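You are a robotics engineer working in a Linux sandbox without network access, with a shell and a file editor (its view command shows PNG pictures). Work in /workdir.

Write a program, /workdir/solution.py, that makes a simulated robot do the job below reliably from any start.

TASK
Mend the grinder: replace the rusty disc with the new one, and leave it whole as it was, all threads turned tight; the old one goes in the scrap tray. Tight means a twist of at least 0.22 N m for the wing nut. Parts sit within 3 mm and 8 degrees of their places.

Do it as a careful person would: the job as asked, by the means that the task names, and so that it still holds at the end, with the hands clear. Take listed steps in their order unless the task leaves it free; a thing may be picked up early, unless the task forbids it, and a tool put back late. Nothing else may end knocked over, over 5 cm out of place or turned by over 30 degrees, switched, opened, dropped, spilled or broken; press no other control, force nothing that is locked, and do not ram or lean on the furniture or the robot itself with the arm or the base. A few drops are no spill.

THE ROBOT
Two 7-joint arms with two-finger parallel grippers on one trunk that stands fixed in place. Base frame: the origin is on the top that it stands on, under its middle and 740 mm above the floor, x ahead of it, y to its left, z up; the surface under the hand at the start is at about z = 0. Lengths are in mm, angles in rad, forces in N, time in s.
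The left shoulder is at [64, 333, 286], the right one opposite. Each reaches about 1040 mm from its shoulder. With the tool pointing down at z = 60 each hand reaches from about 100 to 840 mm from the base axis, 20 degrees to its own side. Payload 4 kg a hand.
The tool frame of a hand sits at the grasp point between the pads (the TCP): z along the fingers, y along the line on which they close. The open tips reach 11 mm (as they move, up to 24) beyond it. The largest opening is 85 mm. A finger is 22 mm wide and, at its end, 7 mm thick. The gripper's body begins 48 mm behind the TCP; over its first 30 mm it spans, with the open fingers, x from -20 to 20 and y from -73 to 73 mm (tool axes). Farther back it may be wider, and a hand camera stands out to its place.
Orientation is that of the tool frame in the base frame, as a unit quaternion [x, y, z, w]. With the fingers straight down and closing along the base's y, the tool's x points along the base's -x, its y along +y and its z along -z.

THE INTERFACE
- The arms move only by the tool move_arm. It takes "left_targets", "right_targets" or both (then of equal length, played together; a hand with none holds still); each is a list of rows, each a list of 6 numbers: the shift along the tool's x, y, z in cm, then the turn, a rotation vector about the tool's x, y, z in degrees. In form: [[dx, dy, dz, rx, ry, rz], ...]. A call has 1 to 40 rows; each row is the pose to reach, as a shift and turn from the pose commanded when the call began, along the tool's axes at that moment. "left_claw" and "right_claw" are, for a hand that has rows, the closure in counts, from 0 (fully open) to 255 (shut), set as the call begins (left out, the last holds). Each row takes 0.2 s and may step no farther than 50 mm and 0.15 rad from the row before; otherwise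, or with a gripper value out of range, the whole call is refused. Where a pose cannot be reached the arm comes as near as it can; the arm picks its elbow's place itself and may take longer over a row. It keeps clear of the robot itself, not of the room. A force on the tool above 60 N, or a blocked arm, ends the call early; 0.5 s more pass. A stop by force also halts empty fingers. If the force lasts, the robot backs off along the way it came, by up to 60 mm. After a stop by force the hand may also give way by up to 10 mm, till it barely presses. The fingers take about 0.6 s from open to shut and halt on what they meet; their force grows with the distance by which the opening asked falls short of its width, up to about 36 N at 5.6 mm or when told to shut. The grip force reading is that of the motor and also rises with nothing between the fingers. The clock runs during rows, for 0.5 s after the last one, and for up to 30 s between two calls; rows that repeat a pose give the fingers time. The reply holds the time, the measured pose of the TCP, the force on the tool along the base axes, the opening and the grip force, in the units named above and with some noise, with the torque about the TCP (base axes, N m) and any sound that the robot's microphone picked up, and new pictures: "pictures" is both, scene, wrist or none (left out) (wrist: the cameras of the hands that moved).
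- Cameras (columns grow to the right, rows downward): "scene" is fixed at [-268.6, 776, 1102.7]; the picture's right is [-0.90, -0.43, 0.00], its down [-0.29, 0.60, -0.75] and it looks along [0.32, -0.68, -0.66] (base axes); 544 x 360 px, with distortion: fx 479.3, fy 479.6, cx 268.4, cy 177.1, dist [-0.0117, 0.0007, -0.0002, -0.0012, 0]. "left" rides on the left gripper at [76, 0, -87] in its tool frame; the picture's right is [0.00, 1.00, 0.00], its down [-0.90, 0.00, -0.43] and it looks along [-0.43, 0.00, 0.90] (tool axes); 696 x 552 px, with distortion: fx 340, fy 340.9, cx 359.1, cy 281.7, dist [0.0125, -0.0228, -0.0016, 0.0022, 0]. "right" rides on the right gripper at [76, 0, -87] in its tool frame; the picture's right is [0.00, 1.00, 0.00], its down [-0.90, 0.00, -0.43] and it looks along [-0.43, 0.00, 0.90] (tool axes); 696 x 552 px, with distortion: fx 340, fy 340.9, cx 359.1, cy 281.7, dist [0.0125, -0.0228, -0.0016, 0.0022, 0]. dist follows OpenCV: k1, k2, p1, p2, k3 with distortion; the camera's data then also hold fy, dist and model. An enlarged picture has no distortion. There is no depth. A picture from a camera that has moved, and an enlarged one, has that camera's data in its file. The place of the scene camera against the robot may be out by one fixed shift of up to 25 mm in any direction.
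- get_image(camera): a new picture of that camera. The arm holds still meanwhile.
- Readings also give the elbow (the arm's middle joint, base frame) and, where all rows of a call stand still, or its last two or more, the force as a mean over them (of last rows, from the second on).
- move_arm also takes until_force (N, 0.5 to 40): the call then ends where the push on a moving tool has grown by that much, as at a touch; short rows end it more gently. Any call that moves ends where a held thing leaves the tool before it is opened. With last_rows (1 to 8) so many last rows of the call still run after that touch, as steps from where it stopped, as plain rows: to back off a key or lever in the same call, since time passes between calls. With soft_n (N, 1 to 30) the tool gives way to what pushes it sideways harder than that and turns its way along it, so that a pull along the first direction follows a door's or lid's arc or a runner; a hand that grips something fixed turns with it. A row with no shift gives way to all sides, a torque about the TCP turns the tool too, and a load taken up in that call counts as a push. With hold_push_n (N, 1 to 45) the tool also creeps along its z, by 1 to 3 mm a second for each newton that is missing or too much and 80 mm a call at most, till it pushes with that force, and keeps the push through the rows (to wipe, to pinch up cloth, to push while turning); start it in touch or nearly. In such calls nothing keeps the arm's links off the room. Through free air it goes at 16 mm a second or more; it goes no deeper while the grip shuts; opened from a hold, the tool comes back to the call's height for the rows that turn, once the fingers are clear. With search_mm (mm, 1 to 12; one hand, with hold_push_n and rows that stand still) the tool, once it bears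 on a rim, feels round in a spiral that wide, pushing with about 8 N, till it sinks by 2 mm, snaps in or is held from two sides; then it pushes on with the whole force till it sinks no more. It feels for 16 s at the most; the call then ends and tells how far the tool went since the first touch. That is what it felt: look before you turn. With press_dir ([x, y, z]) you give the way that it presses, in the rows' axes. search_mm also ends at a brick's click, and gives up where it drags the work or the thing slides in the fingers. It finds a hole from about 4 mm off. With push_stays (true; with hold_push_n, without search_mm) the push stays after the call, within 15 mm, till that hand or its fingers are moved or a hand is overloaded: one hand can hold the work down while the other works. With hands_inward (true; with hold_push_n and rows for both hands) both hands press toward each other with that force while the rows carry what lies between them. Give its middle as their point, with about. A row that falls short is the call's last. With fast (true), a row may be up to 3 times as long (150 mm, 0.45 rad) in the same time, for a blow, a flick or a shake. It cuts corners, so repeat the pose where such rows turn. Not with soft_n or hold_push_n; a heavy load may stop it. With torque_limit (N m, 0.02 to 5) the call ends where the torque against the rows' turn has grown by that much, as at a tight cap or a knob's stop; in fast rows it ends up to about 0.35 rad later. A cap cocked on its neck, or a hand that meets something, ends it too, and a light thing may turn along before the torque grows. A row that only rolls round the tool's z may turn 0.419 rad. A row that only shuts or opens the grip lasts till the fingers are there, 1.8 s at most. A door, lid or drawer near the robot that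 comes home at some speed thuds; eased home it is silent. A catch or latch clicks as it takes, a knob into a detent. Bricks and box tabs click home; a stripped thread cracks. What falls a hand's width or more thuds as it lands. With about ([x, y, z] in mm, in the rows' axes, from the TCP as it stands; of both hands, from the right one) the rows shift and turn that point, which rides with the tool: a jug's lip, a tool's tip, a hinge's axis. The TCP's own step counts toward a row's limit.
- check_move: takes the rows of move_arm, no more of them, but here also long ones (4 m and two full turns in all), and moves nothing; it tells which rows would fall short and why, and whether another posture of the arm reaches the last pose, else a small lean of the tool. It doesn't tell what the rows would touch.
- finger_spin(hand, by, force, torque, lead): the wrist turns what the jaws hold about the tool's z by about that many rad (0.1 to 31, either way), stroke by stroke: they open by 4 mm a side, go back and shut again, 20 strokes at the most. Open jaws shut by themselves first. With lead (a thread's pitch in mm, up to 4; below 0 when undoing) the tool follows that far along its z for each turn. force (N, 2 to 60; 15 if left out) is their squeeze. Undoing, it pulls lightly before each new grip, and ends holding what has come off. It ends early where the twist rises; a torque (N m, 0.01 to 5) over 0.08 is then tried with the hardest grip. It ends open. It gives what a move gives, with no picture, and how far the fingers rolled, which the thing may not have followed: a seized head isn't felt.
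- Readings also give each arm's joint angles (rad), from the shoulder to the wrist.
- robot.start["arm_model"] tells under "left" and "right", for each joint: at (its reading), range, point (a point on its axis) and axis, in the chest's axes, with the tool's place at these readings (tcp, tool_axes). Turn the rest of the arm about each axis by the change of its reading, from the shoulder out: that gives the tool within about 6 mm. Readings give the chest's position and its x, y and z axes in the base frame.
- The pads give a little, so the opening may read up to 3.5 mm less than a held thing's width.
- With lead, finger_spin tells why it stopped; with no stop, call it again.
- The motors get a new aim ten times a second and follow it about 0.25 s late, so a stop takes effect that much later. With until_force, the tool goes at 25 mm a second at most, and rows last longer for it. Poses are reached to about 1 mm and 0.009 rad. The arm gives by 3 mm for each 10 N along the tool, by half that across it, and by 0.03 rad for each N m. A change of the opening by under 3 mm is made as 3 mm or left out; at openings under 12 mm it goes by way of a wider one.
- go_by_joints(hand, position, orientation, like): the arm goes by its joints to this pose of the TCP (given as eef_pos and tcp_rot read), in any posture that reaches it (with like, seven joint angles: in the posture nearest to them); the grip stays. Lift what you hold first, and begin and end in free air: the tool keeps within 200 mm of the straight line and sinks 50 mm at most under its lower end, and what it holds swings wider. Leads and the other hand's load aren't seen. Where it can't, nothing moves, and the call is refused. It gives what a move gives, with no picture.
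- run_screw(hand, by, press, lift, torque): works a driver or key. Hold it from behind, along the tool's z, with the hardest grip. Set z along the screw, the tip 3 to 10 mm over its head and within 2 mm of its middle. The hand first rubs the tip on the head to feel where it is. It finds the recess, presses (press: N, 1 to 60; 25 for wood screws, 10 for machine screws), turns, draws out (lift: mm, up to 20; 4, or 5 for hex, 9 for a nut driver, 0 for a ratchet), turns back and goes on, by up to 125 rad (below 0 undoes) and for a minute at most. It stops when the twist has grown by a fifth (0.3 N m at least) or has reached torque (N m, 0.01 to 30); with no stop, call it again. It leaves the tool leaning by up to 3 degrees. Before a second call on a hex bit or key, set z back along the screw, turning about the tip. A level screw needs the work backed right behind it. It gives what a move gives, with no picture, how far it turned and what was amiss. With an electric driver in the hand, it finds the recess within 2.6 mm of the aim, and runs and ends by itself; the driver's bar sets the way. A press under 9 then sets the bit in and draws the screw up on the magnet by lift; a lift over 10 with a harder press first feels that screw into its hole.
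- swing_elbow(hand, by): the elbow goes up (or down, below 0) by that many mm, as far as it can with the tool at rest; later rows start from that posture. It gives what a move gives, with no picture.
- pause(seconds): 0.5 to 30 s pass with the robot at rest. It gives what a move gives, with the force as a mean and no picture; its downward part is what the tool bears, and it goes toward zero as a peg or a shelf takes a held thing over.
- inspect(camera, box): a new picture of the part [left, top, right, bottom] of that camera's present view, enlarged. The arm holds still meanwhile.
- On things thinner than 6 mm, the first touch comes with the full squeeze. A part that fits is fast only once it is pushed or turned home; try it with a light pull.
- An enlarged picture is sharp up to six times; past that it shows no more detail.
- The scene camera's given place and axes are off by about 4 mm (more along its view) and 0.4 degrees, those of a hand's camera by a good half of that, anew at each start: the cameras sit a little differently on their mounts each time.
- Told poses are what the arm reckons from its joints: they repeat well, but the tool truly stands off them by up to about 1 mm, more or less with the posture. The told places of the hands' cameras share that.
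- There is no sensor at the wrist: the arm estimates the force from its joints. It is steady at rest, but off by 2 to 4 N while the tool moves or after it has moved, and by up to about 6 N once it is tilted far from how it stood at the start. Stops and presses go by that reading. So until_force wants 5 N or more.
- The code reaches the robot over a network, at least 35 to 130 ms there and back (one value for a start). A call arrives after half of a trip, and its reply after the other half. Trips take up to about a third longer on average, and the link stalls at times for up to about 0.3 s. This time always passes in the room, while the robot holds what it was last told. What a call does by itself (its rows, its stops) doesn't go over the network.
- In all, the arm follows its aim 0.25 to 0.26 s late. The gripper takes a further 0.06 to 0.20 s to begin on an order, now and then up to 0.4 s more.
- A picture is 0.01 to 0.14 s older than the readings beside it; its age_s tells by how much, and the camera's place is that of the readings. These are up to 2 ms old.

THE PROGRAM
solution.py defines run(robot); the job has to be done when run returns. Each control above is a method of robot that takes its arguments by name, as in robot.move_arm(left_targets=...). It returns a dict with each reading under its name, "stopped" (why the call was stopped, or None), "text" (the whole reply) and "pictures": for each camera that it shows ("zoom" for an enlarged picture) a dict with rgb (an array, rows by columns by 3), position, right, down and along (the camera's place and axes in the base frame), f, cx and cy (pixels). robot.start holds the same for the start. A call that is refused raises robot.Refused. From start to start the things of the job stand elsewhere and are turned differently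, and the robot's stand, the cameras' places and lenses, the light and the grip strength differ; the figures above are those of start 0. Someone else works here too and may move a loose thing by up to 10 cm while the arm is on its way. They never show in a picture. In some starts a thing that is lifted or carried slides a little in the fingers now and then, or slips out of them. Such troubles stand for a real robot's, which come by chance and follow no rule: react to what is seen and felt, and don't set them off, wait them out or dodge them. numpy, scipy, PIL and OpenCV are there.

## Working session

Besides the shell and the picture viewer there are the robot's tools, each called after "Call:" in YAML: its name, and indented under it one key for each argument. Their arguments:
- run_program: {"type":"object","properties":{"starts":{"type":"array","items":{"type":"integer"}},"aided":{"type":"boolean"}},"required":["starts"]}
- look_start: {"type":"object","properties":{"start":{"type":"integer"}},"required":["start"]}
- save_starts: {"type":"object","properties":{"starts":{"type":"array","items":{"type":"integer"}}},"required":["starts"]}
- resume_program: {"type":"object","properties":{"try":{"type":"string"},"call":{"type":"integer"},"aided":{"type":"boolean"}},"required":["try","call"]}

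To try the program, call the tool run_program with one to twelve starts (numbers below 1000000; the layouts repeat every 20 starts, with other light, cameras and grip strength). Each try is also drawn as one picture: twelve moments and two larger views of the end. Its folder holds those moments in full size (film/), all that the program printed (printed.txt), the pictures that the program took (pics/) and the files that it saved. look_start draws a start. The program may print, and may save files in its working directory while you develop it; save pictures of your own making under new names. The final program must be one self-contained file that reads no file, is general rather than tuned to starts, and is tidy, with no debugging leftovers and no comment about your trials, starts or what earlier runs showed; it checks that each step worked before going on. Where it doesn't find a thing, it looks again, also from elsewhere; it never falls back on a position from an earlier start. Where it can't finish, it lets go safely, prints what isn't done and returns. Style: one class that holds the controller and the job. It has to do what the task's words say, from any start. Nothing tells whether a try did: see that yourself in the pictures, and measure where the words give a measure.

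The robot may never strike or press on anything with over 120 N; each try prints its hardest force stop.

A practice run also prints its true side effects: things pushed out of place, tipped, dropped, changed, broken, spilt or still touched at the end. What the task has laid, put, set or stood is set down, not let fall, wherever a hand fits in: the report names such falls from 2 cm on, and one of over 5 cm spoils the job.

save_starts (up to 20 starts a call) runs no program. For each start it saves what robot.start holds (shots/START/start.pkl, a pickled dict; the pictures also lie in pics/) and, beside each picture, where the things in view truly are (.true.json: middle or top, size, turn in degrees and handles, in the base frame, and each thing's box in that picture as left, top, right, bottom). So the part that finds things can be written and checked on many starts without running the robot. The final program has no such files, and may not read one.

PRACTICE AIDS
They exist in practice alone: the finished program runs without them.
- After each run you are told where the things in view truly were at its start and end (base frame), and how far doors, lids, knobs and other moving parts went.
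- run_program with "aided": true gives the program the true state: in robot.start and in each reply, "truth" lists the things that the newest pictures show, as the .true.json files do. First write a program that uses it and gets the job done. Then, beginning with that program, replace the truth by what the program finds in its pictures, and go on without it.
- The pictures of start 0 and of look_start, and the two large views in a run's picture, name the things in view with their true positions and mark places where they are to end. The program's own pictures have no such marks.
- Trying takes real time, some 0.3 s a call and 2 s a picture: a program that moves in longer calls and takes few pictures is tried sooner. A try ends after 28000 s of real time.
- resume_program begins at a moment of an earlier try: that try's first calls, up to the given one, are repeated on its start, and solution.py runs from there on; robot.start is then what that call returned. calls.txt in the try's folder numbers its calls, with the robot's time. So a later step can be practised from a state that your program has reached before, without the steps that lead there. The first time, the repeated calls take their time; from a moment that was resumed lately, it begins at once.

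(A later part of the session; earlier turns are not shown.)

```bash
cd /workdir && cat src/c_motion.py
```

```text
def make_holds(point, width, depth, frames, leans=(0,), skews=(0,), straight=False):
    """Ways to hold a part with the finger tips that far past a point of it.

    The hand starts from one of the frames, leans about the line on which it closes and may stand
    skew to the faces that it takes. Only a straight hold, from right behind, serves to fit the part.
    """
    return [{"pose": backed(pose_at(*point) @ frame @ pose_at(pitch=lean, roll=skew), tip_reach(width) - depth),
             "point": point, "width": width, "skew": skew, "straight": straight and lean == 0}
            for frame in frames for lean in leans for skew in skews]


def headings(*yaws):
    return [pose_at(yaw=yaw) for yaw in yaws]


def make_part(name, shape, marks, period, radius, seat=None, holds=(), rests=((0, 0),), peek=(0, 0, 0)):
    """What is known of a thing.

    marks: a colour with points that a picture shows in it, and the same for its surroundings;
    period: the turn after which it looks the same; seat: its place on the grinder; rests: the
    (roll, spin) in which it can lie, first upright, then the two from which it is best stood up;
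    peek: where the hand waits, from the seat, to see past it.
    """
    rests = [grounded(shape, pose_at(roll=roll) @ pose_at(yaw=spin)) for roll, spin in rests]
    rests = [shifted(rest, y=-moved(rest, marks[0][1])[:, 1].mean()) for rest in rests]
    return {"name": name, "kind": name.split()[-1], "shape": shape, "marks": marks, "period": period,
            "radius": radius, "seat": seat, "holds": holds, "rests": rests, "peek": peek,
            "pose": None, "mounted": False, "tight": False, "lost": False, "grasp": None, "straight": True}


def make_nut(name, x):
    marks = [("metal", np.vstack([ring(5.5, 8, sides=8), block((-17, -12, 12, 17), (0,), (12, 18))])),
             ("plain", np.vstack([block((-20, -8, 8, 20), (-19, 19), (5,)),
                                  block((-32, 32), (-6, 6), (10,))]))]
    holds = (make_holds((0, 0, 7), NUT_WIDTH, 5.1, headings(0, 180), (0, -20, 20, -40, 40), straight=True)
             + make_holds((0, 0, 15), 41.8, 8, headings(90, 270), range(-180, 180, 10))
             + make_holds((0, 0, 7), NUT_WIDTH, 6, headings(0, 180), range(60, 301, 15))
             + make_holds((0, 0, 11), 21.5, 5, [pose_at(roll=90), pose_at(roll=-90)], range(-180, 180, 15)))
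    rests = [(0, 0), (90, 0), (119, 0), (90, 18), (90, -18), (180, 0)]
    return make_part(name, nut_shape(), marks, 180, 21, pose_at(x, 0, NUT_Z), holds, rests, (20, 0, 25))


def make_bridge():
    marks = [("metal", np.vstack([block(np.linspace(-80, 80, 11), (-7, 0, 7), (6,)),
                                  block((-12, 0, 12), (0,), (40,)), block((-6, 6), (0,), (17,))])),
             ("plain", np.vstack([block((-80, -55, -30, 30, 55, 80), (-22, 22), (5,)),
                                  block((-96, 96), (-8, 0, 8), (5,))]))]
    holds = (make_holds((0, 0, 40), 7.7, 14.5, headings(0, 180), (0, -20, 20), straight=True)
             + make_holds((0, 0, 40), 32, 10, headings(90, 270), range(-120, 121, 10))
             + make_holds((0, 0, 5.5), 24, 6, headings(0, 180), (180,)))
    for x in (-35, 35):
        edgewise = [pose_at(roll=roll) @ turn for roll in (90, -90) for turn in headings(0, 180)]
        holds += make_holds((x, 0, 5.5), 24, 6, headings(0, 180), (0, -30, 30, 180, 150, 210))
        holds += make_holds((x, 0, 5.5), 11, 4, edgewise, (0, -30, 30))
    rests = [(0, 0), (90, 0), (118, 0), (153, 0)]
    return make_part("bridge", bridge_shape(), marks, 180, 87, pose_at(z=BRIDGE_Z), holds, rests, (0, 30, 38))


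def make_disc(name, colour):
    marks = [(colour, np.vstack([ring(24, 11, sides=8), ring(41, 7, sides=16)])),
             ("plain", ring(57, 4, sides=24))]
    around = headings(*range(0, 360, 30))
    holds = (make_holds((0, 0, 24), 29.7, 8.4, around, (0, -20, 20), straight=True)
             + make_holds((0, 0, 26), 29.7, 8, around, (-40, 40)))
    for turn in around:
        edgewise = [turn @ pose_at(pitch=90) @ side for side in headings(90, 270)]
        holds += make_holds(moved(turn, (38, 0, 4.5)), 8.5, 7, edgewise, skews=(0, -36, 36))
    rests = [(0, 0), (180, 0)]
    return make_part(name, disc_shape(), marks, 90, 48, pose_at(z=DISC_Z), holds, rests, (55, 0, 65))


def make_tray():
    def border(x, y, z):
        return np.vstack([block(np.linspace(-x, x, 5), (-y, y), (z,)),
                          block((-x, x), np.linspace(-y, y, 5)[1:-1], (z,))])

    marks = [("red", border(74, 64, 35)), ("not red", border(100, 90, 25))]
    return make_part("scrap tray", tray_shape(), marks, 180, 113)


def make_grinder():
    """The whole grinder as it stands at the start."""
    shape = union((frame_shape(), np.eye(4)), (disc_shape(), pose_at(z=DISC_Z)),
                  (bridge_shape(), pose_at(z=BRIDGE_Z)))
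    marks = [("rust", block((-22, -8, 8, 22), (-36, -27, 27, 36), (110,))),
             ("metal", block(np.linspace(-80, 80, 11), (-6, 6), (138,)))]
    return {**make_part("grinder", shape, marks, 180, 125), "rests": [np.eye(4)]}


# ---------------------------------------------------------------- the robot

HANDS = ("left", "right")
OPEN, AJAR, SHUT = 85, 55, 0
LET_GO = 14
HOVER = 85.0
UPPER_ARM, FOREARM, WRIST, FOLDED = 421.0, 314.0, 310.0, 240.0
MOST_LEAN = 62.0
MOST_STEPS = 60
PATIENCE = 8
FAR = 2500.0
CELL = 10.0
LAYERS = np.arange(5.0, 290.0, 20.0)
CORNER = np.array([-400.0, -900.0])
CELLS = (135, 180)
VOXEL = 3.0
VOXELS = (121, 121, 68)
ON_A_PLANE = (3, 3, 0.3, 0.1, 0.1, 8)
ANYHOW = (3, 3, 3, 6, 6, 8)


class GrinderMender:
    """Controller of the two arms, their eyes and the job."""

    def __init__(self, robot):
        self.robot = robot
        self.state = robot.start
        self.aim = {hand: self.hand_pose(hand) for hand in HANDS}
        self.base, self.sense = {}, {}
        for hand in HANDS:
            model = robot.start["arm_model"][hand]
            self.base[hand] = np.add(model["point"][0], robot.start["chest position"])[:2]
            self.sense[hand] = np.sign(model["axis"][6][2])
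        self.posts = [np.zeros(2), *self.base.values()]
        self.mount, self.correction, self.wood = {}, {}, {}
        cells = np.stack(np.meshgrid(*map(np.arange, CELLS), indexing="ij"), axis=-1)
        self.ground = CORNER + CELL * cells
        self.seen = np.zeros((*CELLS, len(LAYERS)), bool)
        self.free = np.zeros_like(self.seen)
        self.clutter = self.covered = self.margins = None
        self.wall = np.array([0, 0, FAR])
        self.shunned, self.flops, self.troubles = [], [], []

        self.frame, self.stand = frame_shape(), stand_shape()
        self.trunk = make_shape([turned([(50, 0), (50, 300)], *post, 16) for post in self.posts], spacing=6.0)
        self.bench, self.plate = slab_shape(3000, 3000, 0), slab_shape(84, 61, 10)
        self.tray_floor = slab_shape(85, 75, TRAY_FLOOR)
        self.grinder, self.tray, self.bridge = make_grinder(), make_tray(), make_bridge()
        self.rusty, self.new = make_disc("rusty disc", "rust"), make_disc("new disc", "metal")
        self.nuts = [make_nut("first wing nut", STUD_X), make_nut("second wing nut", -STUD_X)]
        self.parts = [*self.nuts, self.bridge, self.rusty, self.new]
        for part in (*self.nuts, self.bridge, self.rusty):
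            part["mounted"] = True
        self.hand = None
        self.held = None

    # ------------------------------------------------------------ readings

    def hand_pose(self, hand=None):
        hand = hand or self.hand
        tool = pose_at(*self.state[f"{hand}_eef_pos"])
        tool[:3, :3] = Rotation.from_quat(self.state[f"{hand}_tcp_rot"]).as_matrix()
        return tool @ FLIP

    def held_pose(self):
        return self.hand_pose() @ self.held["grasp"]

    def opening(self, hand=None):
        return self.state[f"{hand or self.hand}_opening"]

    def twist(self, hand, pose=None):
        """How far the wrist is rolled from the middle of its range, now or at that pose."""
        if pose is None:
            return self.sense[hand] * np.degrees(self.state[f"{hand}_joint angles"][6])
        return wrapped(yaw_of(pose) - bearing(self.base[hand], pose[:2, 3]) - 180)

    def twisted(self, hand, point, twist):
        """The upright hand pose at this point that rolls the wrist so far."""
        return pose_at(*point, yaw=bearing(self.base[hand], point) + 180 + twist)

    # ------------------------------------------------------------ what is in the way

    def seat_of(self, part):
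        return self.grinder["pose"] @ part["seat"]

    def floors(self):
        """What things can lie on, as (shape, pose), from the lowest up."""
        floors = [(self.bench, np.eye(4)), (self.tray_floor, self.tray["pose"]), (self.plate, self.grinder["pose"])]
        return [floor for floor in floors if floor[1] is not None]

    def floor_level(self, points):
        levels = np.zeros(len(points))
        for shape, pose in self.floors():
            size = shape["bodies"][0].max(axis=0)
            levels[np.all(np.abs(moved(np.linalg.inv(pose), points)[:, :2]) < size[:2], axis=1)] = size[2]
        return levels

    def metalwork(self, but=None):
        """The grinder and its parts where they are known to be, as (shape, pose)."""
        things = [(part["shape"], part["pose"]) for part in self.parts
                  if part is not but and part is not self.held and not part["lost"]]
        things += [(self.frame, self.grinder["pose"]), (self.stand, self.grinder["pose"])]
        return [thing for thing in things if thing[1] is not None and but is not self.grinder]

    def obstacles(self, but=None):
        known = self.tray is not but and self.tray["pose"] is not None
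        return self.metalwork(but) + [(self.tray["shape"], self.tray["pose"])] * known

    @staticmethod
    def cells_of(points):
        cells = np.round((np.asarray(points)[..., :2] - CORNER) / CELL).astype(np.int32)
        return np.clip(cells, 0, np.array(CELLS, np.int32) - 1)

    def on_map(self, values, points):
        cells = self.cells_of(points)
        return values[cells[..., 0], cells[..., 1]]

    def highest(self, heights, points, radius):
        """The map's greatest height within this distance of each point."""
        around = np.vstack([[0, 0, 0], *(ring(r, 0, sides=int(r / 1.5)) for r in np.arange(radius, 5, -10))])
        return self.on_map(heights, np.asarray(points)[..., None, :2] + around[:, :2]).max(axis=-1)

    def skyline(self):
        """The map of heights with the known things drawn in."""
        heights = np.minimum(self.clutter, LAYERS[-1])
        for shape, pose in self.obstacles():
            for body in shape["bodies"]:
                corners = moved(pose, body)
                outline = cv2.convexHull(self.cells_of(corners)[:, ::-1].copy())
                heights = np.maximum(heights, cv2.fillConvexPoly(np.zeros(CELLS), outline, corners[:, 2].max()))
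        return heights

    def safe_levels(self, hand, points):
        """How high the TCP has to be over these points to pass."""
        heights, reach, hang = self.skyline(), 55, 25
        if any(part["lost"] for part in self.parts):
            heights[distances(self.ground, self.grinder["pose"][:2, 3]) < 130] = 215
        if self.held and hand == self.hand:
            reach = max(reach, self.held["radius"] + 15)
            hang = max(hang, -lowest(self.held["shape"], self.held["grasp"]))
        return np.maximum(self.highest(heights, points, reach) + hang + 15, self.highest(heights, points, 120) - 25)

    def room(self, shape, poses, but=None):
        """How far a shape keeps from all but the floors at these poses, up to 30 mm."""
        things = self.obstacles(but) + [(self.trunk, np.eye(4))]
        least = 30.0
        for pose in poses:
            points = moved(pose, shape["points"])
            clutter = self.on_map(self.clutter, points)
            least = np.min((points[:, 2] - clutter)[clutter > 0], initial=least)
            least = gap_between(shape, pose, things, least)
            if least < 0:
                break
        return least

    def passes(self, part, pose):
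        """Whether a part would be free of the floors and of all else at this pose."""
        points = moved(pose, part["shape"]["points"])
        return np.all(points[:, 2] + 1 > self.floor_level(points)) and self.room(part["shape"], [pose], part) > -1

    def wall_room(self, point):
        return self.wall @ [*point[:2], 1]

    def arm_room(self, hand, pose, heights):
        """How far the arm, elbow up, keeps from the wall and over these heights with its hand at this pose."""
        shoulder, wrist = np.r_[self.base[hand], self.robot.start["chest position"][2]], backed(pose, WRIST)[:3, 3]
        span = np.linalg.norm(wrist - shoulder)
        along = (wrist - shoulder) / span
        upward = np.array([0, 0, 1]) - along[2] * along
        foot = min(UPPER_ARM, (span ** 2 + UPPER_ARM ** 2 - FOREARM ** 2) / (2 * span))
        elbow = shoulder + foot * along + np.sqrt(UPPER_ARM ** 2 - foot ** 2) * upward / np.linalg.norm(upward)
        forearm = np.linspace(wrist, elbow - [0, 0, 60], 6)
        return min(self.wall_room(elbow) - 150, np.min(forearm[:, 2] - 40 - self.highest(heights, forearm, 100)))

    def flopped(self, pose):
        """How often a hand has failed at about this pose."""
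        return sum(np.linalg.norm(pose[:3, 3] - flop[:3, 3]) < 15
                   and min(angle_between(pose @ turn, flop) for turn in headings(0, 180)) < 18 for flop in self.flops)

    def crowding(self, pose):
        """How far the hand's camera or knuckles would reach into anything at this pose."""
        points = moved(pose, np.vstack([block((-120, -95, -70), (-40, 0, 40), (60,)),
                                        block((-25, 25), (-85, 85), (40,))]))
        posts = distances(self.posts, points[1, :2]).min()
        return np.clip(np.max(self.on_map(self.clutter, points) - points[:, 2]), 0, 150) + max(0.0, 130 - posts)

    # ------------------------------------------------------------ moving

    def rows(self, hand, poses):
        """The poses as the arm's rows, whose turns run on past half a turn without a jump."""
        back, rows, last = FLIP @ np.linalg.inv(self.aim[hand]), [], np.zeros(3)
        for pose in poses:
            step = back @ pose @ FLIP
            turn = Rotation.from_matrix(step[:3, :3]).as_rotvec(degrees=True)
            whole = 360 * turn / max(np.linalg.norm(turn), 1e-9)
            last = min((turn, turn - whole), key=lambda way: np.linalg.norm(way - last))
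            rows.append([*step[:3, 3] / 10, *last])
        return {f"{hand}_targets": np.array(rows).tolist()}

    def play(self, poses, opening=None, hand=None, **options):
        """Take a hand through these poses. Returns why it stopped short, or None."""
        hand = hand or self.hand
        if opening is not None:
            options[f"{hand}_claw"] = round(255 * (1 - opening / OPEN))
        for first in range(0, len(poses), 40):
            chunk = poses[first:first + 40]
            self.state = self.robot.move_arm(**self.rows(hand, chunk), **options)
            self.aim[hand] = chunk[-1]
            stop = self.state["stopped"] or ("out of reach" in self.state["text"] and "out of reach")
            if stop or "hold_push_n" in options:
                self.aim[hand] = self.hand_pose(hand)
            if self.held and self.opening() < 1.5:
                raise RuntimeError(f"the {self.lose()['name']} slipped out of the fingers")
            if stop:
                return stop
        return None

    def lose(self):
        """Note that the held part is no longer in the hand and has to be looked for."""
        part = self.held
        part["pose"], part["lost"], self.held = self.held_pose(), True, None
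        return part

    def follow(self, poses, opening=None, hand=None):
        stop = self.play(poses, opening, hand)
        if stop:
            raise RuntimeError(f"the arm did not get through ({stop})")

    def go(self, pose, opening=None, step=45.0):
        self.follow(glide(self.aim[self.hand], pose, step), opening)

    def rise(self, by, step=20.0):
        self.go(shifted(self.aim[self.hand], z=by), step=step)

    def back_off(self, by, step=20.0):
        self.go(backed(self.aim[self.hand], by), step=step)

    def grip(self, opening):
        self.follow([self.aim[self.hand]], opening)

    def settle(self, pose):
        """Go to a pose and correct what the readings show to be left over; later moves keep the correction."""
        self.go(pose, step=25.0)
        for _ in range(3):
            miss = moved(pose, [0, 0, -25]) - moved(self.hand_pose(), [0, 0, -25])
            if np.linalg.norm(miss * [1, 1, 0.4]) < 0.55 or np.linalg.norm(miss) > 8:
                break
            self.go(shifted(pose, *0.7 * miss))
            self.aim[self.hand] = pose

    def feel(self, pose, force):
        """Go gently toward a pose till something bears on the hand. Returns how far it stays short."""
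        aim = self.aim[self.hand]
        way = pose[:3, 3] - aim[:3, 3]
        length = np.linalg.norm(way) + 1e-6
        self.play(glide(aim, pose, max(2.0, length / 24)), until_force=force)
        return float((pose[:3, 3] - self.hand_pose()[:3, 3]) @ way / length)

    def lower(self, depth, force):
        return self.feel(shifted(self.aim[self.hand], z=-depth), force)

    def rolled(self, start, angle):
        """Poses that roll the hand about its own axis."""
        count = max(1, int(np.ceil(abs(angle) / 10.01)))
        return [start @ pose_at(yaw=angle * k / count) for k in range(1, count + 1)]

    def track(self, start, end, count=2):
        """A level way between two points that bends round the trunk and the arms' bases."""
        points = np.linspace(start, end, max(count, int(np.linalg.norm(end - start) // 28) + 2))
        for post in self.posts:
            keep = min(230.0, np.linalg.norm(start - post), np.linalg.norm(end - post))
            away = points - post
            distance = np.linalg.norm(away, axis=1, keepdims=True) + 1e-6
            points = post + away * np.maximum(1, keep / distance)
        return points

    def route(self, hand, goal):
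        """Poses that take a hand to the goal, upright and no higher than the way calls for."""
        start = self.aim[hand]
        if np.linalg.norm(goal[:3, 3] - start[:3, 3]) < 10 and angle_between(start, goal) < 16:
            return glide(start, goal)
        sweep = wrapped(bearing(self.base[hand], goal[:2, 3]) - bearing(self.base[hand], start[:2, 3]))
        twist = self.twist(hand) if tilt_of(start) < 10 else self.twist(hand, start)
        turn = self.twist(hand, goal) - twist + sweep
        turn += wrapped(yaw_of(goal) - yaw_of(start) - turn)
        track = self.track(start[:2, 3], goal[:2, 3], int(abs(turn) / 7.9) + 2)
        folded = np.sqrt(np.maximum(0, FOLDED ** 2 - distances(track, self.base[hand]) ** 2))
        levels = np.maximum(np.maximum(self.safe_levels(hand, track), folded), min(start[2, 3], goal[2, 3]))
        levels[[0, -1]] = np.maximum(levels[[0, -1]], [start[2, 3], goal[2, 3]])
        heights = np.max(levels - 1.2 * np.linalg.norm(track[:, None] - track, axis=2), axis=1)
        marks = [start, shifted(start, z=heights[0] - start[2, 3])]
        marks += [pose_at(*point, z, yaw_of(start) + turn * share)
                  for point, z, share in zip(track, heights, np.linspace(0, 1, len(track)))]
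        marks += [shifted(goal, z=heights[-1] - goal[2, 3]), goal]
        poses = [start]
        for mark in marks:
            if np.linalg.norm(mark[:3, 3] - poses[-1][:3, 3]) > 1 or angle_between(mark, poses[-1]) > 2:
                poses += glide(poses[-1], mark)
        return poses[1:] + [goal]

    def travel(self, goal, opening=None, hand=None):
        """Take the route to the goal; by the wall or to a leaning pose in stages, with the elbow kept up."""
        def elbow_room():
            elbow = self.state[f"{hand}_elbow"]
            return min(self.wall_room(elbow), elbow[2] - 100)

        hand = hand or self.hand
        poses, room = self.route(hand, goal), self.wall_room(self.base[hand])
        stage = 3 if room < 480 or tilt_of(goal) > 25 else len(poses)
        for first in range(0, len(poses), stage):
            before = elbow_room()
            stop = self.play(poses[first:first + stage], opening, hand)
            if elbow_room() < min(210, room):
                self.state = self.robot.swing_elbow(hand=hand, by=100)
            if stop or elbow_room() < min(115, before - 5):
                self.flops.append(goal)
                raise RuntimeError(f"the arm did not get through ({stop or 'no room for the elbow'})")

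    def reachable(self, hand, poses):
        """Whether a hand can go through these poses and keep away from the other one."""
        gaps = [apart(pose, self.aim[HANDS[1 - HANDS.index(hand)]]) for pose in (self.aim[hand], *poses)]
        if min(gaps) < min(215, gaps[0] - 5):
            return False
        picked = poses[::-1][::len(poses) // 40 + 1][::-1]
        try:
            return "every row is in reach" in self.robot.check_move(**self.rows(hand, picked))["text"]
        except self.robot.Refused:
            return False

    def choose(self, hand, options, limit=14):
        """The cheapest of the (cost, poses, ...) options whose poses the hand can go through."""
        def cost(option):
            twist, last = self.twist(hand, option[1][0]), option[1][-1]
            outward = last[:2, 3] - self.base[hand]
            return (option[0] + 0.1 * abs(twist - self.twist(hand)) + 0.1 * abs(twist)
                    + 3 * max(0, abs(twist) - 145) + 3 * max(map(self.crowding, option[1][::3]))
                    + 200 * max(0, last[:2, 2] @ outward / np.linalg.norm(outward)) + 150 * flops(option))

        def flops(option):
            return max(map(self.flopped, (*option[1][:2], option[1][-1])))

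        heights = self.skyline()
        options = [option for option in options
                   if flops(option) < 2 and self.arm_room(hand, option[1][-1], heights) > 0]
        for option in sorted(options, key=cost)[:limit]:
            self.make_room(hand, option[1])
            if self.reachable(hand, self.route(hand, option[1][0]) + option[1][1:]):
                return option
        return None

    def make_room(self, hand, poses):
        """Move the other hand up and away from where this one is going to work."""
        idle = HANDS[1 - HANDS.index(hand)]
        shares = np.linspace(0.4, 1, 5)[:, None]
        base, now = self.base[idle], self.aim[idle][:2, 3]
        places = [backed(pose, by)[:2, 3] for pose in (self.aim[hand], poses[0], poses[-1]) for by in (0, 310)]
        work = np.vstack([self.base[hand] + shares * (place - self.base[hand]) for place in places])

        def room(point):
            arm = base + shares * (point - base)
            return min(320.0, np.linalg.norm(arm[:, None] - work, axis=2).min())

        options, walls = [], (self.clutter > LAYERS[-1]) & (self.margins == 0)
        for radius in (150, 230, 320):
            for point in base + ring(radius, 0, sides=24)[:, :2]:
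                if room(point) > room(now) + 35 and np.linalg.norm(point) > 200 and abs(bearing(base, point)) < 140:
                    near = self.highest(walls, self.track(now, point), 115)
                    if not near[np.argmin(near):].any():
                        pose = self.twisted(idle, (*point, 480), np.clip(self.twist(idle), -150, 150))
                        options.append((0.15 * np.linalg.norm(point - now) - room(point), pose))
        for _, pose in sorted(options, key=first_of)[:8]:
            if self.reachable(idle, self.route(idle, pose)):
                return self.travel(pose, hand=idle)

    def strain(self, hand, places):
        """How badly these places lie for a hand."""
        reach = distances(places, self.base[hand])
        awkward = np.maximum(0, reach - 560) + 4 * np.maximum(0, 225 - reach)
        cramped = np.clip(480 - self.wall_room(self.base[hand]), 0, 120)
        return np.max(0.2 * reach + awkward) + cramped - 60 * (hand == self.hand)

    def hands_for(self, places):
        """The hands, that one first which lies best for these places."""
        return [self.hand] if self.held else sorted(HANDS, key=lambda hand: self.strain(hand, places))
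```

```bash
cd /workdir && cat src/d_vision.py; sed -n 1,250p src/e_find.py
```

```text
    # ------------------------------------------------------------ pictures

    def make_view(self, picture, hand=None):
        """An undistorted picture with its camera; a hand's camera gets its calibration."""
        rgb = np.ascontiguousarray(picture["rgb"])
        matrix = np.array([[picture["f"], 0, picture["cx"]],
                           [0, picture.get("fy", picture["f"]), picture["cy"]], [0, 0, 1]])
        if "dist" in picture:
            rgb = cv2.undistort(rgb, matrix, np.array(picture["dist"], float))
        camera = np.eye(4)
        axes = np.c_[picture["right"], picture["down"], picture["along"]]
        camera[:3, :3] = Rotation.from_matrix(axes).as_matrix()
        camera[:3, 3] = picture["position"]
        view = {"rgb": rgb.astype(np.float32), "matrix": matrix, "camera": camera, "blockers": []}
        if hand in self.mount:
            view["camera"] = camera @ self.correction[hand]
            view["tool"] = view["camera"] @ np.linalg.inv(self.mount[hand])
            planes = [ConvexHull(body).equations for body in gripper_bodies(self.opening(hand))]
            view["blockers"] = [({"planes": planes}, view["tool"])]
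        return view

    @staticmethod
    def project(view, points):
        """Pixels and depths of points of the base frame."""
        local = (np.asarray(points, float) - view["camera"][:3, 3]) @ view["camera"][:3, :3]
        depth = np.maximum(local[..., 2], 1e-3)
        return (local[..., :2] / depth[..., None] * np.diag(view["matrix"])[:2]
                + view["matrix"][:2, 2]), depth

    @staticmethod
    def cover(eye, points, things):
        """What share of each point's way to the eye lies behind one of the (shape, pose) things."""
        result = np.zeros(len(points))
        for shape, pose in things:
            back = np.linalg.inv(pose)
            start = moved(back, points)
            ray = moved(back, eye) - start
            for planes in shape["planes"]:
                height = start @ planes[:, :3].T + planes[:, 3] + 0.1
                slope = ray @ planes[:, :3].T
                cut = -height / np.where(np.abs(slope) < 1e-9, 1e-9, slope)
                enter = np.where(slope < 0, cut, 0).max(axis=1)
                leave = np.where(slope >= 0, cut, 1).min(axis=1)
                result = np.maximum(result, leave * (enter < leave))
        return result

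    def outline(self, view, shape, pose, others=()):
        """Indices of the model's edge samples that this view shows."""
        eye = view["camera"][:3, 3]
        sight = moved(np.linalg.inv(pose), eye) - shape["points"]
        one = np.sum(sight * shape["one"], axis=1) >= 0
        other = np.sum(sight * shape["other"], axis=1) >= 0
        points = moved(pose, shape["points"])
        pixels, _ = self.project(view, points)
        inside = np.all((pixels > 3) & (pixels < np.array(view["rgb"].shape[1::-1]) - 4), axis=1)
        index = np.flatnonzero(inside & ((one != other) | (shape["sharp"] & one)))
        return index[self.cover(eye, points[index], [(shape, pose), *others, *view["blockers"]]) == 0]

    def edge_search(self, view, shape, pose, reach, others=()):
        """For each visible edge sample, the picture's edges that cross its normal within reach."""
        index = self.outline(view, shape, pose, others)
        if len(index) < 8:
            return None
        points = moved(pose, shape["points"][index])
        pixels, depth = self.project(view, points)
        along = self.project(view, points + 0.1 * shape["tangents"][index] @ pose[:3, :3].T)[0] - pixels
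        scale = view["matrix"][0, 0] / depth
        length = np.linalg.norm(along, axis=1) + 1e-9
        along /= length[:, None]
        normal = along[:, ::-1] * [1, -1]
        span = max(reach * np.median(scale), 3.0)
        stride = max(0.5, span / 24)
        steps = np.arange(-np.ceil(span / stride) - 3, np.ceil(span / stride) + 4) * stride
        profile = 0
        for side in np.array([-1.0, -0.5, 0.0, 0.5, 1.0]) * max(1.0, 0.3 * np.median(scale)):
            at = (pixels + side * along)[:, None] + steps[None, :, None] * normal[:, None]
            at = at.astype(np.float32)
            profile = profile + cv2.remap(view["rgb"], at[..., 0], at[..., 1], cv2.INTER_LINEAR,
                                          borderMode=cv2.BORDER_REPLICATE) / 5
        blur = max(1.0, 0.9 / stride)
        slope = ndimage.gaussian_filter1d(profile, blur, axis=1, order=1, mode="nearest") * blur * 2.5
        grey = slope.mean(axis=2, keepdims=True)
        contrast = np.sqrt(grey[..., 0] ** 2 + 4 * np.mean((slope - grey) ** 2, axis=2))
        contrast /= 20 + 0.5 * profile.mean(axis=(1, 2))[:, None]
        before, here, after = contrast[:, :-2], contrast[:, 1:-1], contrast[:, 2:]
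        peak = (here > before) & (here >= after) & (here > 0.04)
        offset = steps[1:-1] + stride * 0.5 * (before - after) / np.minimum(before - 2 * here + after, -1e-6) * peak
        return {"view": view, "points": shape["points"][index], "pixels": pixels, "normal": normal,
                "scale": scale, "offset": offset, "strength": peak * here / (here + 0.25),
                "weights": shape["weights"][index] * np.minimum(1, length / scale * 10)}

    def support(self, views, shape, pose, others=(), slack=0.35):
        """Share (0 to 1) of the model's visible edges that the pictures bear out."""
        found = total = 0.0
        for view in views:
            seen = self.edge_search(view, shape, pose, 3 * slack, others)
            if seen is not None:
                width = np.maximum(slack * seen["scale"], 0.8)[:, None]
                match = np.minimum(1, 2.5 * seen["strength"]) * np.exp(-0.5 * (seen["offset"] / width) ** 2)
                found += seen["weights"] @ match.max(axis=1)
                total += seen["weights"].sum()
        return found / total if total else 0.0

    def fit(self, views, shape, pose, spread, reach=4.0, others=(), pivot=None):
        """Move a model onto the pictures' edges.

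        spread says how far it may be off: mm along and degrees about the base axes.
        """
        spread = np.array(spread, float) * np.r_[1, 1, 1, np.radians([1, 1, 1])]
        pivot = pose[:3, 3] if pivot is None else pivot
        start, change = pose, np.zeros(6)

        def changed(by):
            motion = np.eye(4)
            motion[:3, :3] = Rotation.from_rotvec(by[3:] * spread[3:]).as_matrix()
            motion[:3, 3] = pivot + by[:3] * spread[:3] - motion[:3, :3] @ pivot
            return motion @ start

        def across(seen, at):
            pixels = self.project(seen["view"], moved(at, seen["points"]))[0]
            return np.sum((pixels - seen["pixels"]) * seen["normal"], axis=1)

        while reach > 0.3:
            searches = [self.edge_search(view, shape, pose, reach, others) for view in views]
            searches = [seen for seen in searches if seen is not None]
            nudged = [changed(change + 0.01 * axis) for axis in np.eye(6)]
            slopes = [np.stack([across(seen, at) for at in nudged], axis=1) / 0.01 for seen in searches]
            step = np.zeros(6)
            for width in reach * np.array([0.5, 0.5, 0.4, 0.4, 0.3, 0.3]):
                normal_matrix, pull = np.eye(6), -(change + step)
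                for seen, slope in zip(searches, slopes):
                    sigma = np.maximum(width * seen["scale"], 0.6)
                    miss = seen["offset"] - (slope @ step)[:, None]
                    belief = seen["strength"] ** 2 * np.exp(-0.5 * (miss / sigma[:, None]) ** 2)
                    belief /= belief.sum(axis=1, keepdims=True) + 0.04
                    weights = 0.3 * seen["weights"] / sigma ** 2
                    normal_matrix += slope.T @ (slope * (weights * belief.sum(axis=1))[:, None])
                    pull += slope.T @ (weights * np.sum(belief * miss, axis=1))
                step += np.linalg.solve(normal_matrix, pull)
            change += step
            pose = changed(change)
            reach *= 0.65
        return pose

    def calibrate(self, hand):
        """Find how a hand's camera really sits from the picture of its open finger pads."""
        if self.opening(hand) < OPEN - 1:
            self.follow([self.aim[hand]], OPEN, hand)
        view = self.make_view(self.robot.get_image(camera=hand)["pictures"][hand])
        told = np.linalg.inv(self.hand_pose(hand) @ FLIP) @ view["camera"]
        view["camera"] = told
        pads = self.fit([view], pad_shape(), np.eye(4), (2, 2, 2, 0.25, 0.25, 0.25), 6, pivot=told[:3, 3])
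        if self.support([view], pad_shape(), pads) < 0.6:
            pads = np.eye(4)
        self.mount[hand] = np.linalg.inv(pads) @ told
        self.correction[hand] = np.linalg.inv(told) @ self.mount[hand]

    def carried(self):
        """The thing in the hand as a list of (shape, pose)."""
        return [(self.held["shape"], self.held_pose())] if self.held else []

    def picture(self, picture, camera):
        """A view in which the working hand's load hides what lies behind it."""
        view = self.make_view(picture, camera)
        if camera == self.hand:
            view["blockers"] += self.carried()
        return view

    def look(self, camera=None):
        """A whole picture, sorted by colour; what it shows of the bench goes into the map."""
        camera = camera or self.hand
        view = self.picture(self.robot.get_image(camera=camera)["pictures"][camera], camera)
        self.sort_colours(view, camera)
        if camera in HANDS:
            self.carve(view)
        return view

    def close_up(self, points):
        """An enlarged picture of these points from the working hand."""
        whole = self.robot.start["pictures"][self.hand]
        lens = {"camera": self.hand_pose() @ FLIP @ self.mount[self.hand],
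                "matrix": np.array([[whole["f"], 0, whole["cx"]], [0, whole["f"], whole["cy"]]])}
        pixels, size = self.project(lens, points)[0], np.array(whole["rgb"].shape[1::-1])
        low, high = np.clip(pixels.min(axis=0) - 12, 0, size), np.clip(pixels.max(axis=0) + 12, 0, size)
        extent = size * np.clip(np.max((high - low) / size), 1 / 6, 1)
        low = np.clip((low + high - extent) / 2, 0, size - extent)
        reply = self.robot.inspect(camera=self.hand, box=[int(edge) for edge in (*low, *low + extent)])
        return self.picture(reply["pictures"]["zoom"], self.hand)

    def sort_colours(self, view, camera):
        """Tell wood, metal, rust and red apart by their tint against the bench's own."""
        logs = np.log(cv2.GaussianBlur(view["rgb"], (0, 0), 0.8) + 4)
        tints = np.stack([logs[..., 0] - logs[..., 1], logs[..., 1] - logs[..., 2], logs.mean(axis=2)])
        like_wood = (np.abs(tints[0] - 0.3) < 0.2) & (np.abs(tints[1] - 0.5) < 0.2) & (tints[2] > 3.7)
        if like_wood.sum() > self.wood.get(camera, (0,))[0]:
            self.wood[camera] = like_wood.sum(), np.median(tints[:, like_wood], axis=1)
        wood_tint = self.wood[camera][1] if camera in self.wood else np.array([0.28, 0.42, 4.6])
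        red, yellow, light = tints - wood_tint[:, None, None]
        colours = {"wood": (np.abs(red) < 0.09) & (yellow > -0.11) & (yellow < 0.25) & (light > -1.1),
                   "metal": (red < -0.13) & (yellow < -0.21) & (light > -2.0),
                   "rust": (red > 0.15) & (red < 0.55) & (yellow < 0.02) & (yellow > -0.4),
                   "red": red > 0.6}
        colours["plain"] = ~colours["metal"] & ~colours["rust"]
        colours["not red"] = ~colours["red"]
        for name, mask in (("bench", colours["wood"]), ("low", ~colours["metal"] & (light > -1.1))):
            colours[name] = ndimage.binary_erosion(ndimage.binary_opening(mask, iterations=6), iterations=2)
        view["colours"], view["depths"] = colours, self.depths(view, view["blockers"])

    def depths(self, view, things):
        """How far the camera sees, pixel by pixel, before one of these (shape, pose) things."""
        height, width = view["rgb"].shape[:2]
        rows, columns = np.mgrid[2:height:4, 2:width:4]
        rays = np.c_[columns.ravel(), rows.ravel(), np.ones(rows.size)] @ np.linalg.inv(view["matrix"]).T
        shares = self.cover(view["camera"][:3, 3], moved(view["camera"], FAR * rays), things)
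        depths = ndimage.minimum_filter(FAR * (1 - shares).reshape(rows.shape), 3)
        return cv2.resize(depths, (width, height), interpolation=cv2.INTER_NEAREST)

    def behind(self, view, things):
        """The view with these (shape, pose) things known to be in it."""
        return {**view, "depths": np.minimum(view["depths"], self.depths(view, things) + 6)}

    def read(self, view, image, points):
        """An image's values where the view shows these points, and which of them it shows at all."""
        pixels, depth = self.project(view, points)
        pixels = np.round(pixels).astype(int)
        shown = np.all((pixels >= 0) & (pixels < image.shape[::-1]), axis=-1)
        pixels[~shown] = 0
        shown &= depth < view["depths"][pixels[..., 1], pixels[..., 0]]
        return image[pixels[..., 1], pixels[..., 0]] * shown, shown

    def shows(self, view, colour, points):
        return self.read(view, view["colours"][colour], points)

    # ------------------------------------------------------------ the map of the bench

    def carve(self, view):
        """Space is free wherever a picture shows bench behind it or, higher up, floor or tray."""
        for layer, z in enumerate(LAYERS):
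            bare, inside = self.shows(view, "bench" if z < 90 else "low",
                                      np.dstack([self.ground, np.full(CELLS, z)]))
            self.seen[..., layer] |= inside
            self.free[..., layer] |= bare
        self.draw_map()

    def draw_map(self):
        """How high the unknown things stand, where nothing hangs over the bench, how far its edges are.

        What seems to stand low beside a known thing is taken for a stain.
        """
        known = [(post, 120) for post in self.posts]
        known += [(thing["pose"][:2, 3], thing["radius"] + 20) for thing in (self.grinder, self.tray, *self.parts)
                  if thing["pose"] is not None and not thing["lost"]]
        self.clutter = np.where(self.free.any(axis=2), LAYERS[self.free.argmax(axis=2)] - LAYERS[0], 1000.0)
        for point, radius in known:
            distance = distances(self.ground, point)
            self.clutter[(distance < radius) | (distance < 110) & (self.clutter < 110)] = 0
        tall = ndimage.binary_opening((self.clutter > 100) & self.seen[..., 0], iterations=2)
        roofed = ndimage.binary_opening(np.any(self.seen & ~self.free, axis=2))
        self.covered = ~self.free[..., 0] | roofed & ndimage.binary_dilation(tall, iterations=12)
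        bench = np.zeros(CELLS, np.uint8)
        bare = np.vstack([np.argwhere(ndimage.binary_opening(self.free[..., 0], iterations=2)),
                          *(self.cells_of(ring(60, 0, *post)) for post in self.posts)])
        cv2.fillConvexPoly(bench, cv2.convexHull(bare[:, ::-1].astype(np.int32)), 1)
        self.margins = CELL * ndimage.distance_transform_edt(bench)

    # ------------------------------------------------------------ finding things

    def spot(self, view, part, near=None, besides=()):
        """Where a whole picture shows this thing lying on a floor: (quality, pose)."""
        def match(colour, points):
            right, shown = self.shows(view, colour, places[:, None] + points)
            return right.sum(axis=1) / np.maximum(shown.sum(axis=1), 0.7 * len(points))

        others = self.obstacles(part)
        view = self.behind(view, self.metalwork(part))
        step = np.clip(part["radius"] / 8, 3, 7)
        low, high = CORNER, CORNER + CELL * np.array(CELLS)
        if near is not None:
            low, high = near[:2, 3] - 150, near[:2, 3] + 150
        places = np.stack(np.meshgrid(np.arange(low[0], high[0], step), np.arange(low[1], high[1], step),
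                                      [0.0]), axis=-1).reshape(-1, 3)
        places = places[self.on_map(self.margins, places) > 0]
        for point, distance in [(post, 55) for post in self.posts] + [(pose[:2, 3], 20) for pose in besides]:
            places = places[distances(places[:, :2], point) > distance]
        if part["seat"] is not None:
            places[:, 2] = self.floor_level(places)
        (colour, inner), (around, outer) = part["marks"]
        core = inner[np.argsort(np.linalg.norm(inner[:, :2], axis=1))[:8]]
        places = places[np.max([match(colour, moved(pose_at(yaw=yaw), core)) for yaw in (0, 60, 120)], axis=0) > 0.24]
        turns = [(pose_at(yaw=yaw), rest) for rest in part["rests"]
                 for yaw in range(0, 360 if tilt_of(rest) else 180, 10 if part["period"] == 180 else 360)]
        scores = np.array([match(colour, moved(turn @ rest, inner)) * match(around, moved(turn, outer))
                           for turn, rest in turns])
        best = 0.0, None
        for _ in range(8):
            if not scores.size or scores.max() < max(0.35, best[0]):
                break
            row, index = np.unravel_index(scores.argmax(), scores.shape)
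            guess = turns[row][0] @ turns[row][1]
            pose = self.fit([view], part["shape"], shifted(guess, *places[index]),
                            (8, 8, 0.3, 0.1, 0.1, 8), 1.5 * step, others)
            quality = scores.max() * self.support([view], part["shape"], pose, others, 0.8)
            best = max(best, (quality * (0.9 if tilt_of(guess) else 1), pose), key=first_of)
            alike = [min(angle_between(guess, turn @ rest @ pose_at(yaw=yaw)) for yaw in (0, 180)) < 35
                     for turn, rest in turns]
            scores[np.ix_(alike, distances(places, places[index]) < part["radius"] / 2)] = 0
        return best

    def best_turn(self, views, part, pose, others=()):
        """The pose turned about its axis so that it matches the pictures best."""
        turns = [pose @ pose_at(yaw=yaw) for yaw in np.arange(0, part["period"], 6)]
        return max(turns, key=lambda turn: self.support(views, part["shape"], turn, others, 0.7))

    def best_fit(self, views, part, guesses, spread):
        """(support, pose) for that of the guesses which the pictures bear out best once it is fitted."""
        shape, others, found = part["shape"], self.obstacles(part), []
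        for guess in guesses:
            pose = self.fit(views, shape, guess, spread, 4, others)
            if part["kind"] == "disc":
                pose = self.fit(views, shape, self.best_turn(views, part, pose, others), spread, 2, others)
            found.append((self.support(views, shape, pose, others, 0.5), pose))
        return max(found, key=first_of)

    def sight(self, part, needed=0.47):
        """Measure a loose thing closely where it was, or else on a floor near there."""
        def measure(pose, others):
            return self.best_fit([self.close_up(moved(pose, shape["points"]))], part, [pose, *others], ON_A_PLANE)

        shape = part["shape"]
        found = measure(part["pose"], [])
        if found[0] < 0.72:
            quality, pose = self.spot(self.look(), part, part["pose"])
            if quality > 0.15:
                middle = moved(pose, part["marks"][0][1]).mean(axis=0)
                place = pose_at(*middle[:2], lowest(shape, pose), yaw_of(pose))
                rests = [place @ turn @ rest for rest in part["rests"] for turn in headings(0, 180)]
                found = max(found, measure(pose, rests), key=first_of)
        if found[0] < needed:
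            return False
        alike = [found[1] @ turn for turn in headings(*range(0, 360, part["period"]))]
        part["pose"] = min(alike, key=lambda other: angle_between(other, part["pose"]))
        return True

    def assembly(self):
        """The grinder's frame with the disc and bridge that are on it now, in its own frame."""
        return union((self.frame, np.eye(4)), *[(part["shape"], part["seat"]) for part in self.parts
                                                if part["mounted"] and part["kind"] != "nut"])

    def place_grinder(self, pose):
        """Keep the grinder's pose, and with it those of the parts on it."""
        self.grinder["pose"] = pose_at(*pose[:2, 3], 0, yaw_of(pose))
        for part in self.parts:
            if part["mounted"] and part["kind"] == "nut" and part["pose"] is not None:
                part["pose"] = pose_at(*self.seat_of(part)[:2, 3], part["pose"][2, 3], yaw_of(part["pose"]))
            elif part["mounted"]:
                part["pose"] = self.seat_of(part)

    def sight_grinder(self, focus, radius):
        """Measure the grinder anew, as the working hand sees it round this pose."""
        shape = self.assembly()
        others = [(nut["shape"], nut["pose"]) for nut in self.nuts if nut["mounted"]]
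        view = self.close_up(moved(focus, turned([(radius, -10), (radius, 25)], sides=12)))
        pose = self.fit([view], shape, self.grinder["pose"], (1.5, 1.5, 0.3, 0.05, 0.05, 0.4), 4, others,
                        pivot=focus[:3, 3])
        if self.support([view], shape, pose, others, 0.5) < 0.4:
            raise RuntimeError("the grinder does not look as it should")
        self.place_grinder(pose)
        return view

    def sight_nut(self, nut):
        """Measure how high a nut sits on its stud and how it is turned. False if it is not there."""
        view = self.sight_grinder(self.seat_of(nut), 45)
        others = [(self.assembly(), self.grinder["pose"])]
        pose = self.fit([view], nut["shape"], self.best_turn([view], nut, nut["pose"], others),
                        (0.3, 0.3, 3, 0.2, 0.2, 6), 3, others)
        if self.support([view], nut["shape"], pose, others, 0.5) < 0.45:
            return False
        nut["pose"] = pose_at(*self.seat_of(nut)[:2, 3], max(NUT_Z, pose[2, 3]), yaw_of(pose))
        return True

    def check_grasp(self, spread=None, reach=6):
        """Measure how the held part lies in the fingers, where it may have slid or swung. False if unsure."""
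        part = self.held
        spread = spread or ((3, 0.5, 3, 1, 8, 8) if part["straight"] else ANYHOW)
        view = self.close_up(moved(self.held_pose(), part["shape"]["points"]))
        view["camera"], view["blockers"] = FLIP @ self.mount[self.hand], [(view["blockers"][0][0], FLIP)]
        pivot = pose_at(z=-tip_reach(self.opening()) + 8)
        best, whole = (0.0, None), len(self.outline(view, part["shape"], part["grasp"])) + 1
        changes = [np.eye(4), pose_at(z=-6), pose_at(yaw=20), pose_at(yaw=-20)]
        for change in changes + [pose_at(z=-2, pitch=s * angle) for angle in range(20, 101, 20) for s in (1, -1)]:
            guess = pivot @ change @ np.linalg.inv(pivot) @ part["grasp"]
            grasp = self.fit([view], part["shape"], guess, spread, reach, pivot=pivot[:3, 3])
            shown = min(1, 1.3 * len(self.outline(view, part["shape"], grasp)) / whole)
            support = shown * self.support([view], part["shape"], grasp, slack=0.5)
```

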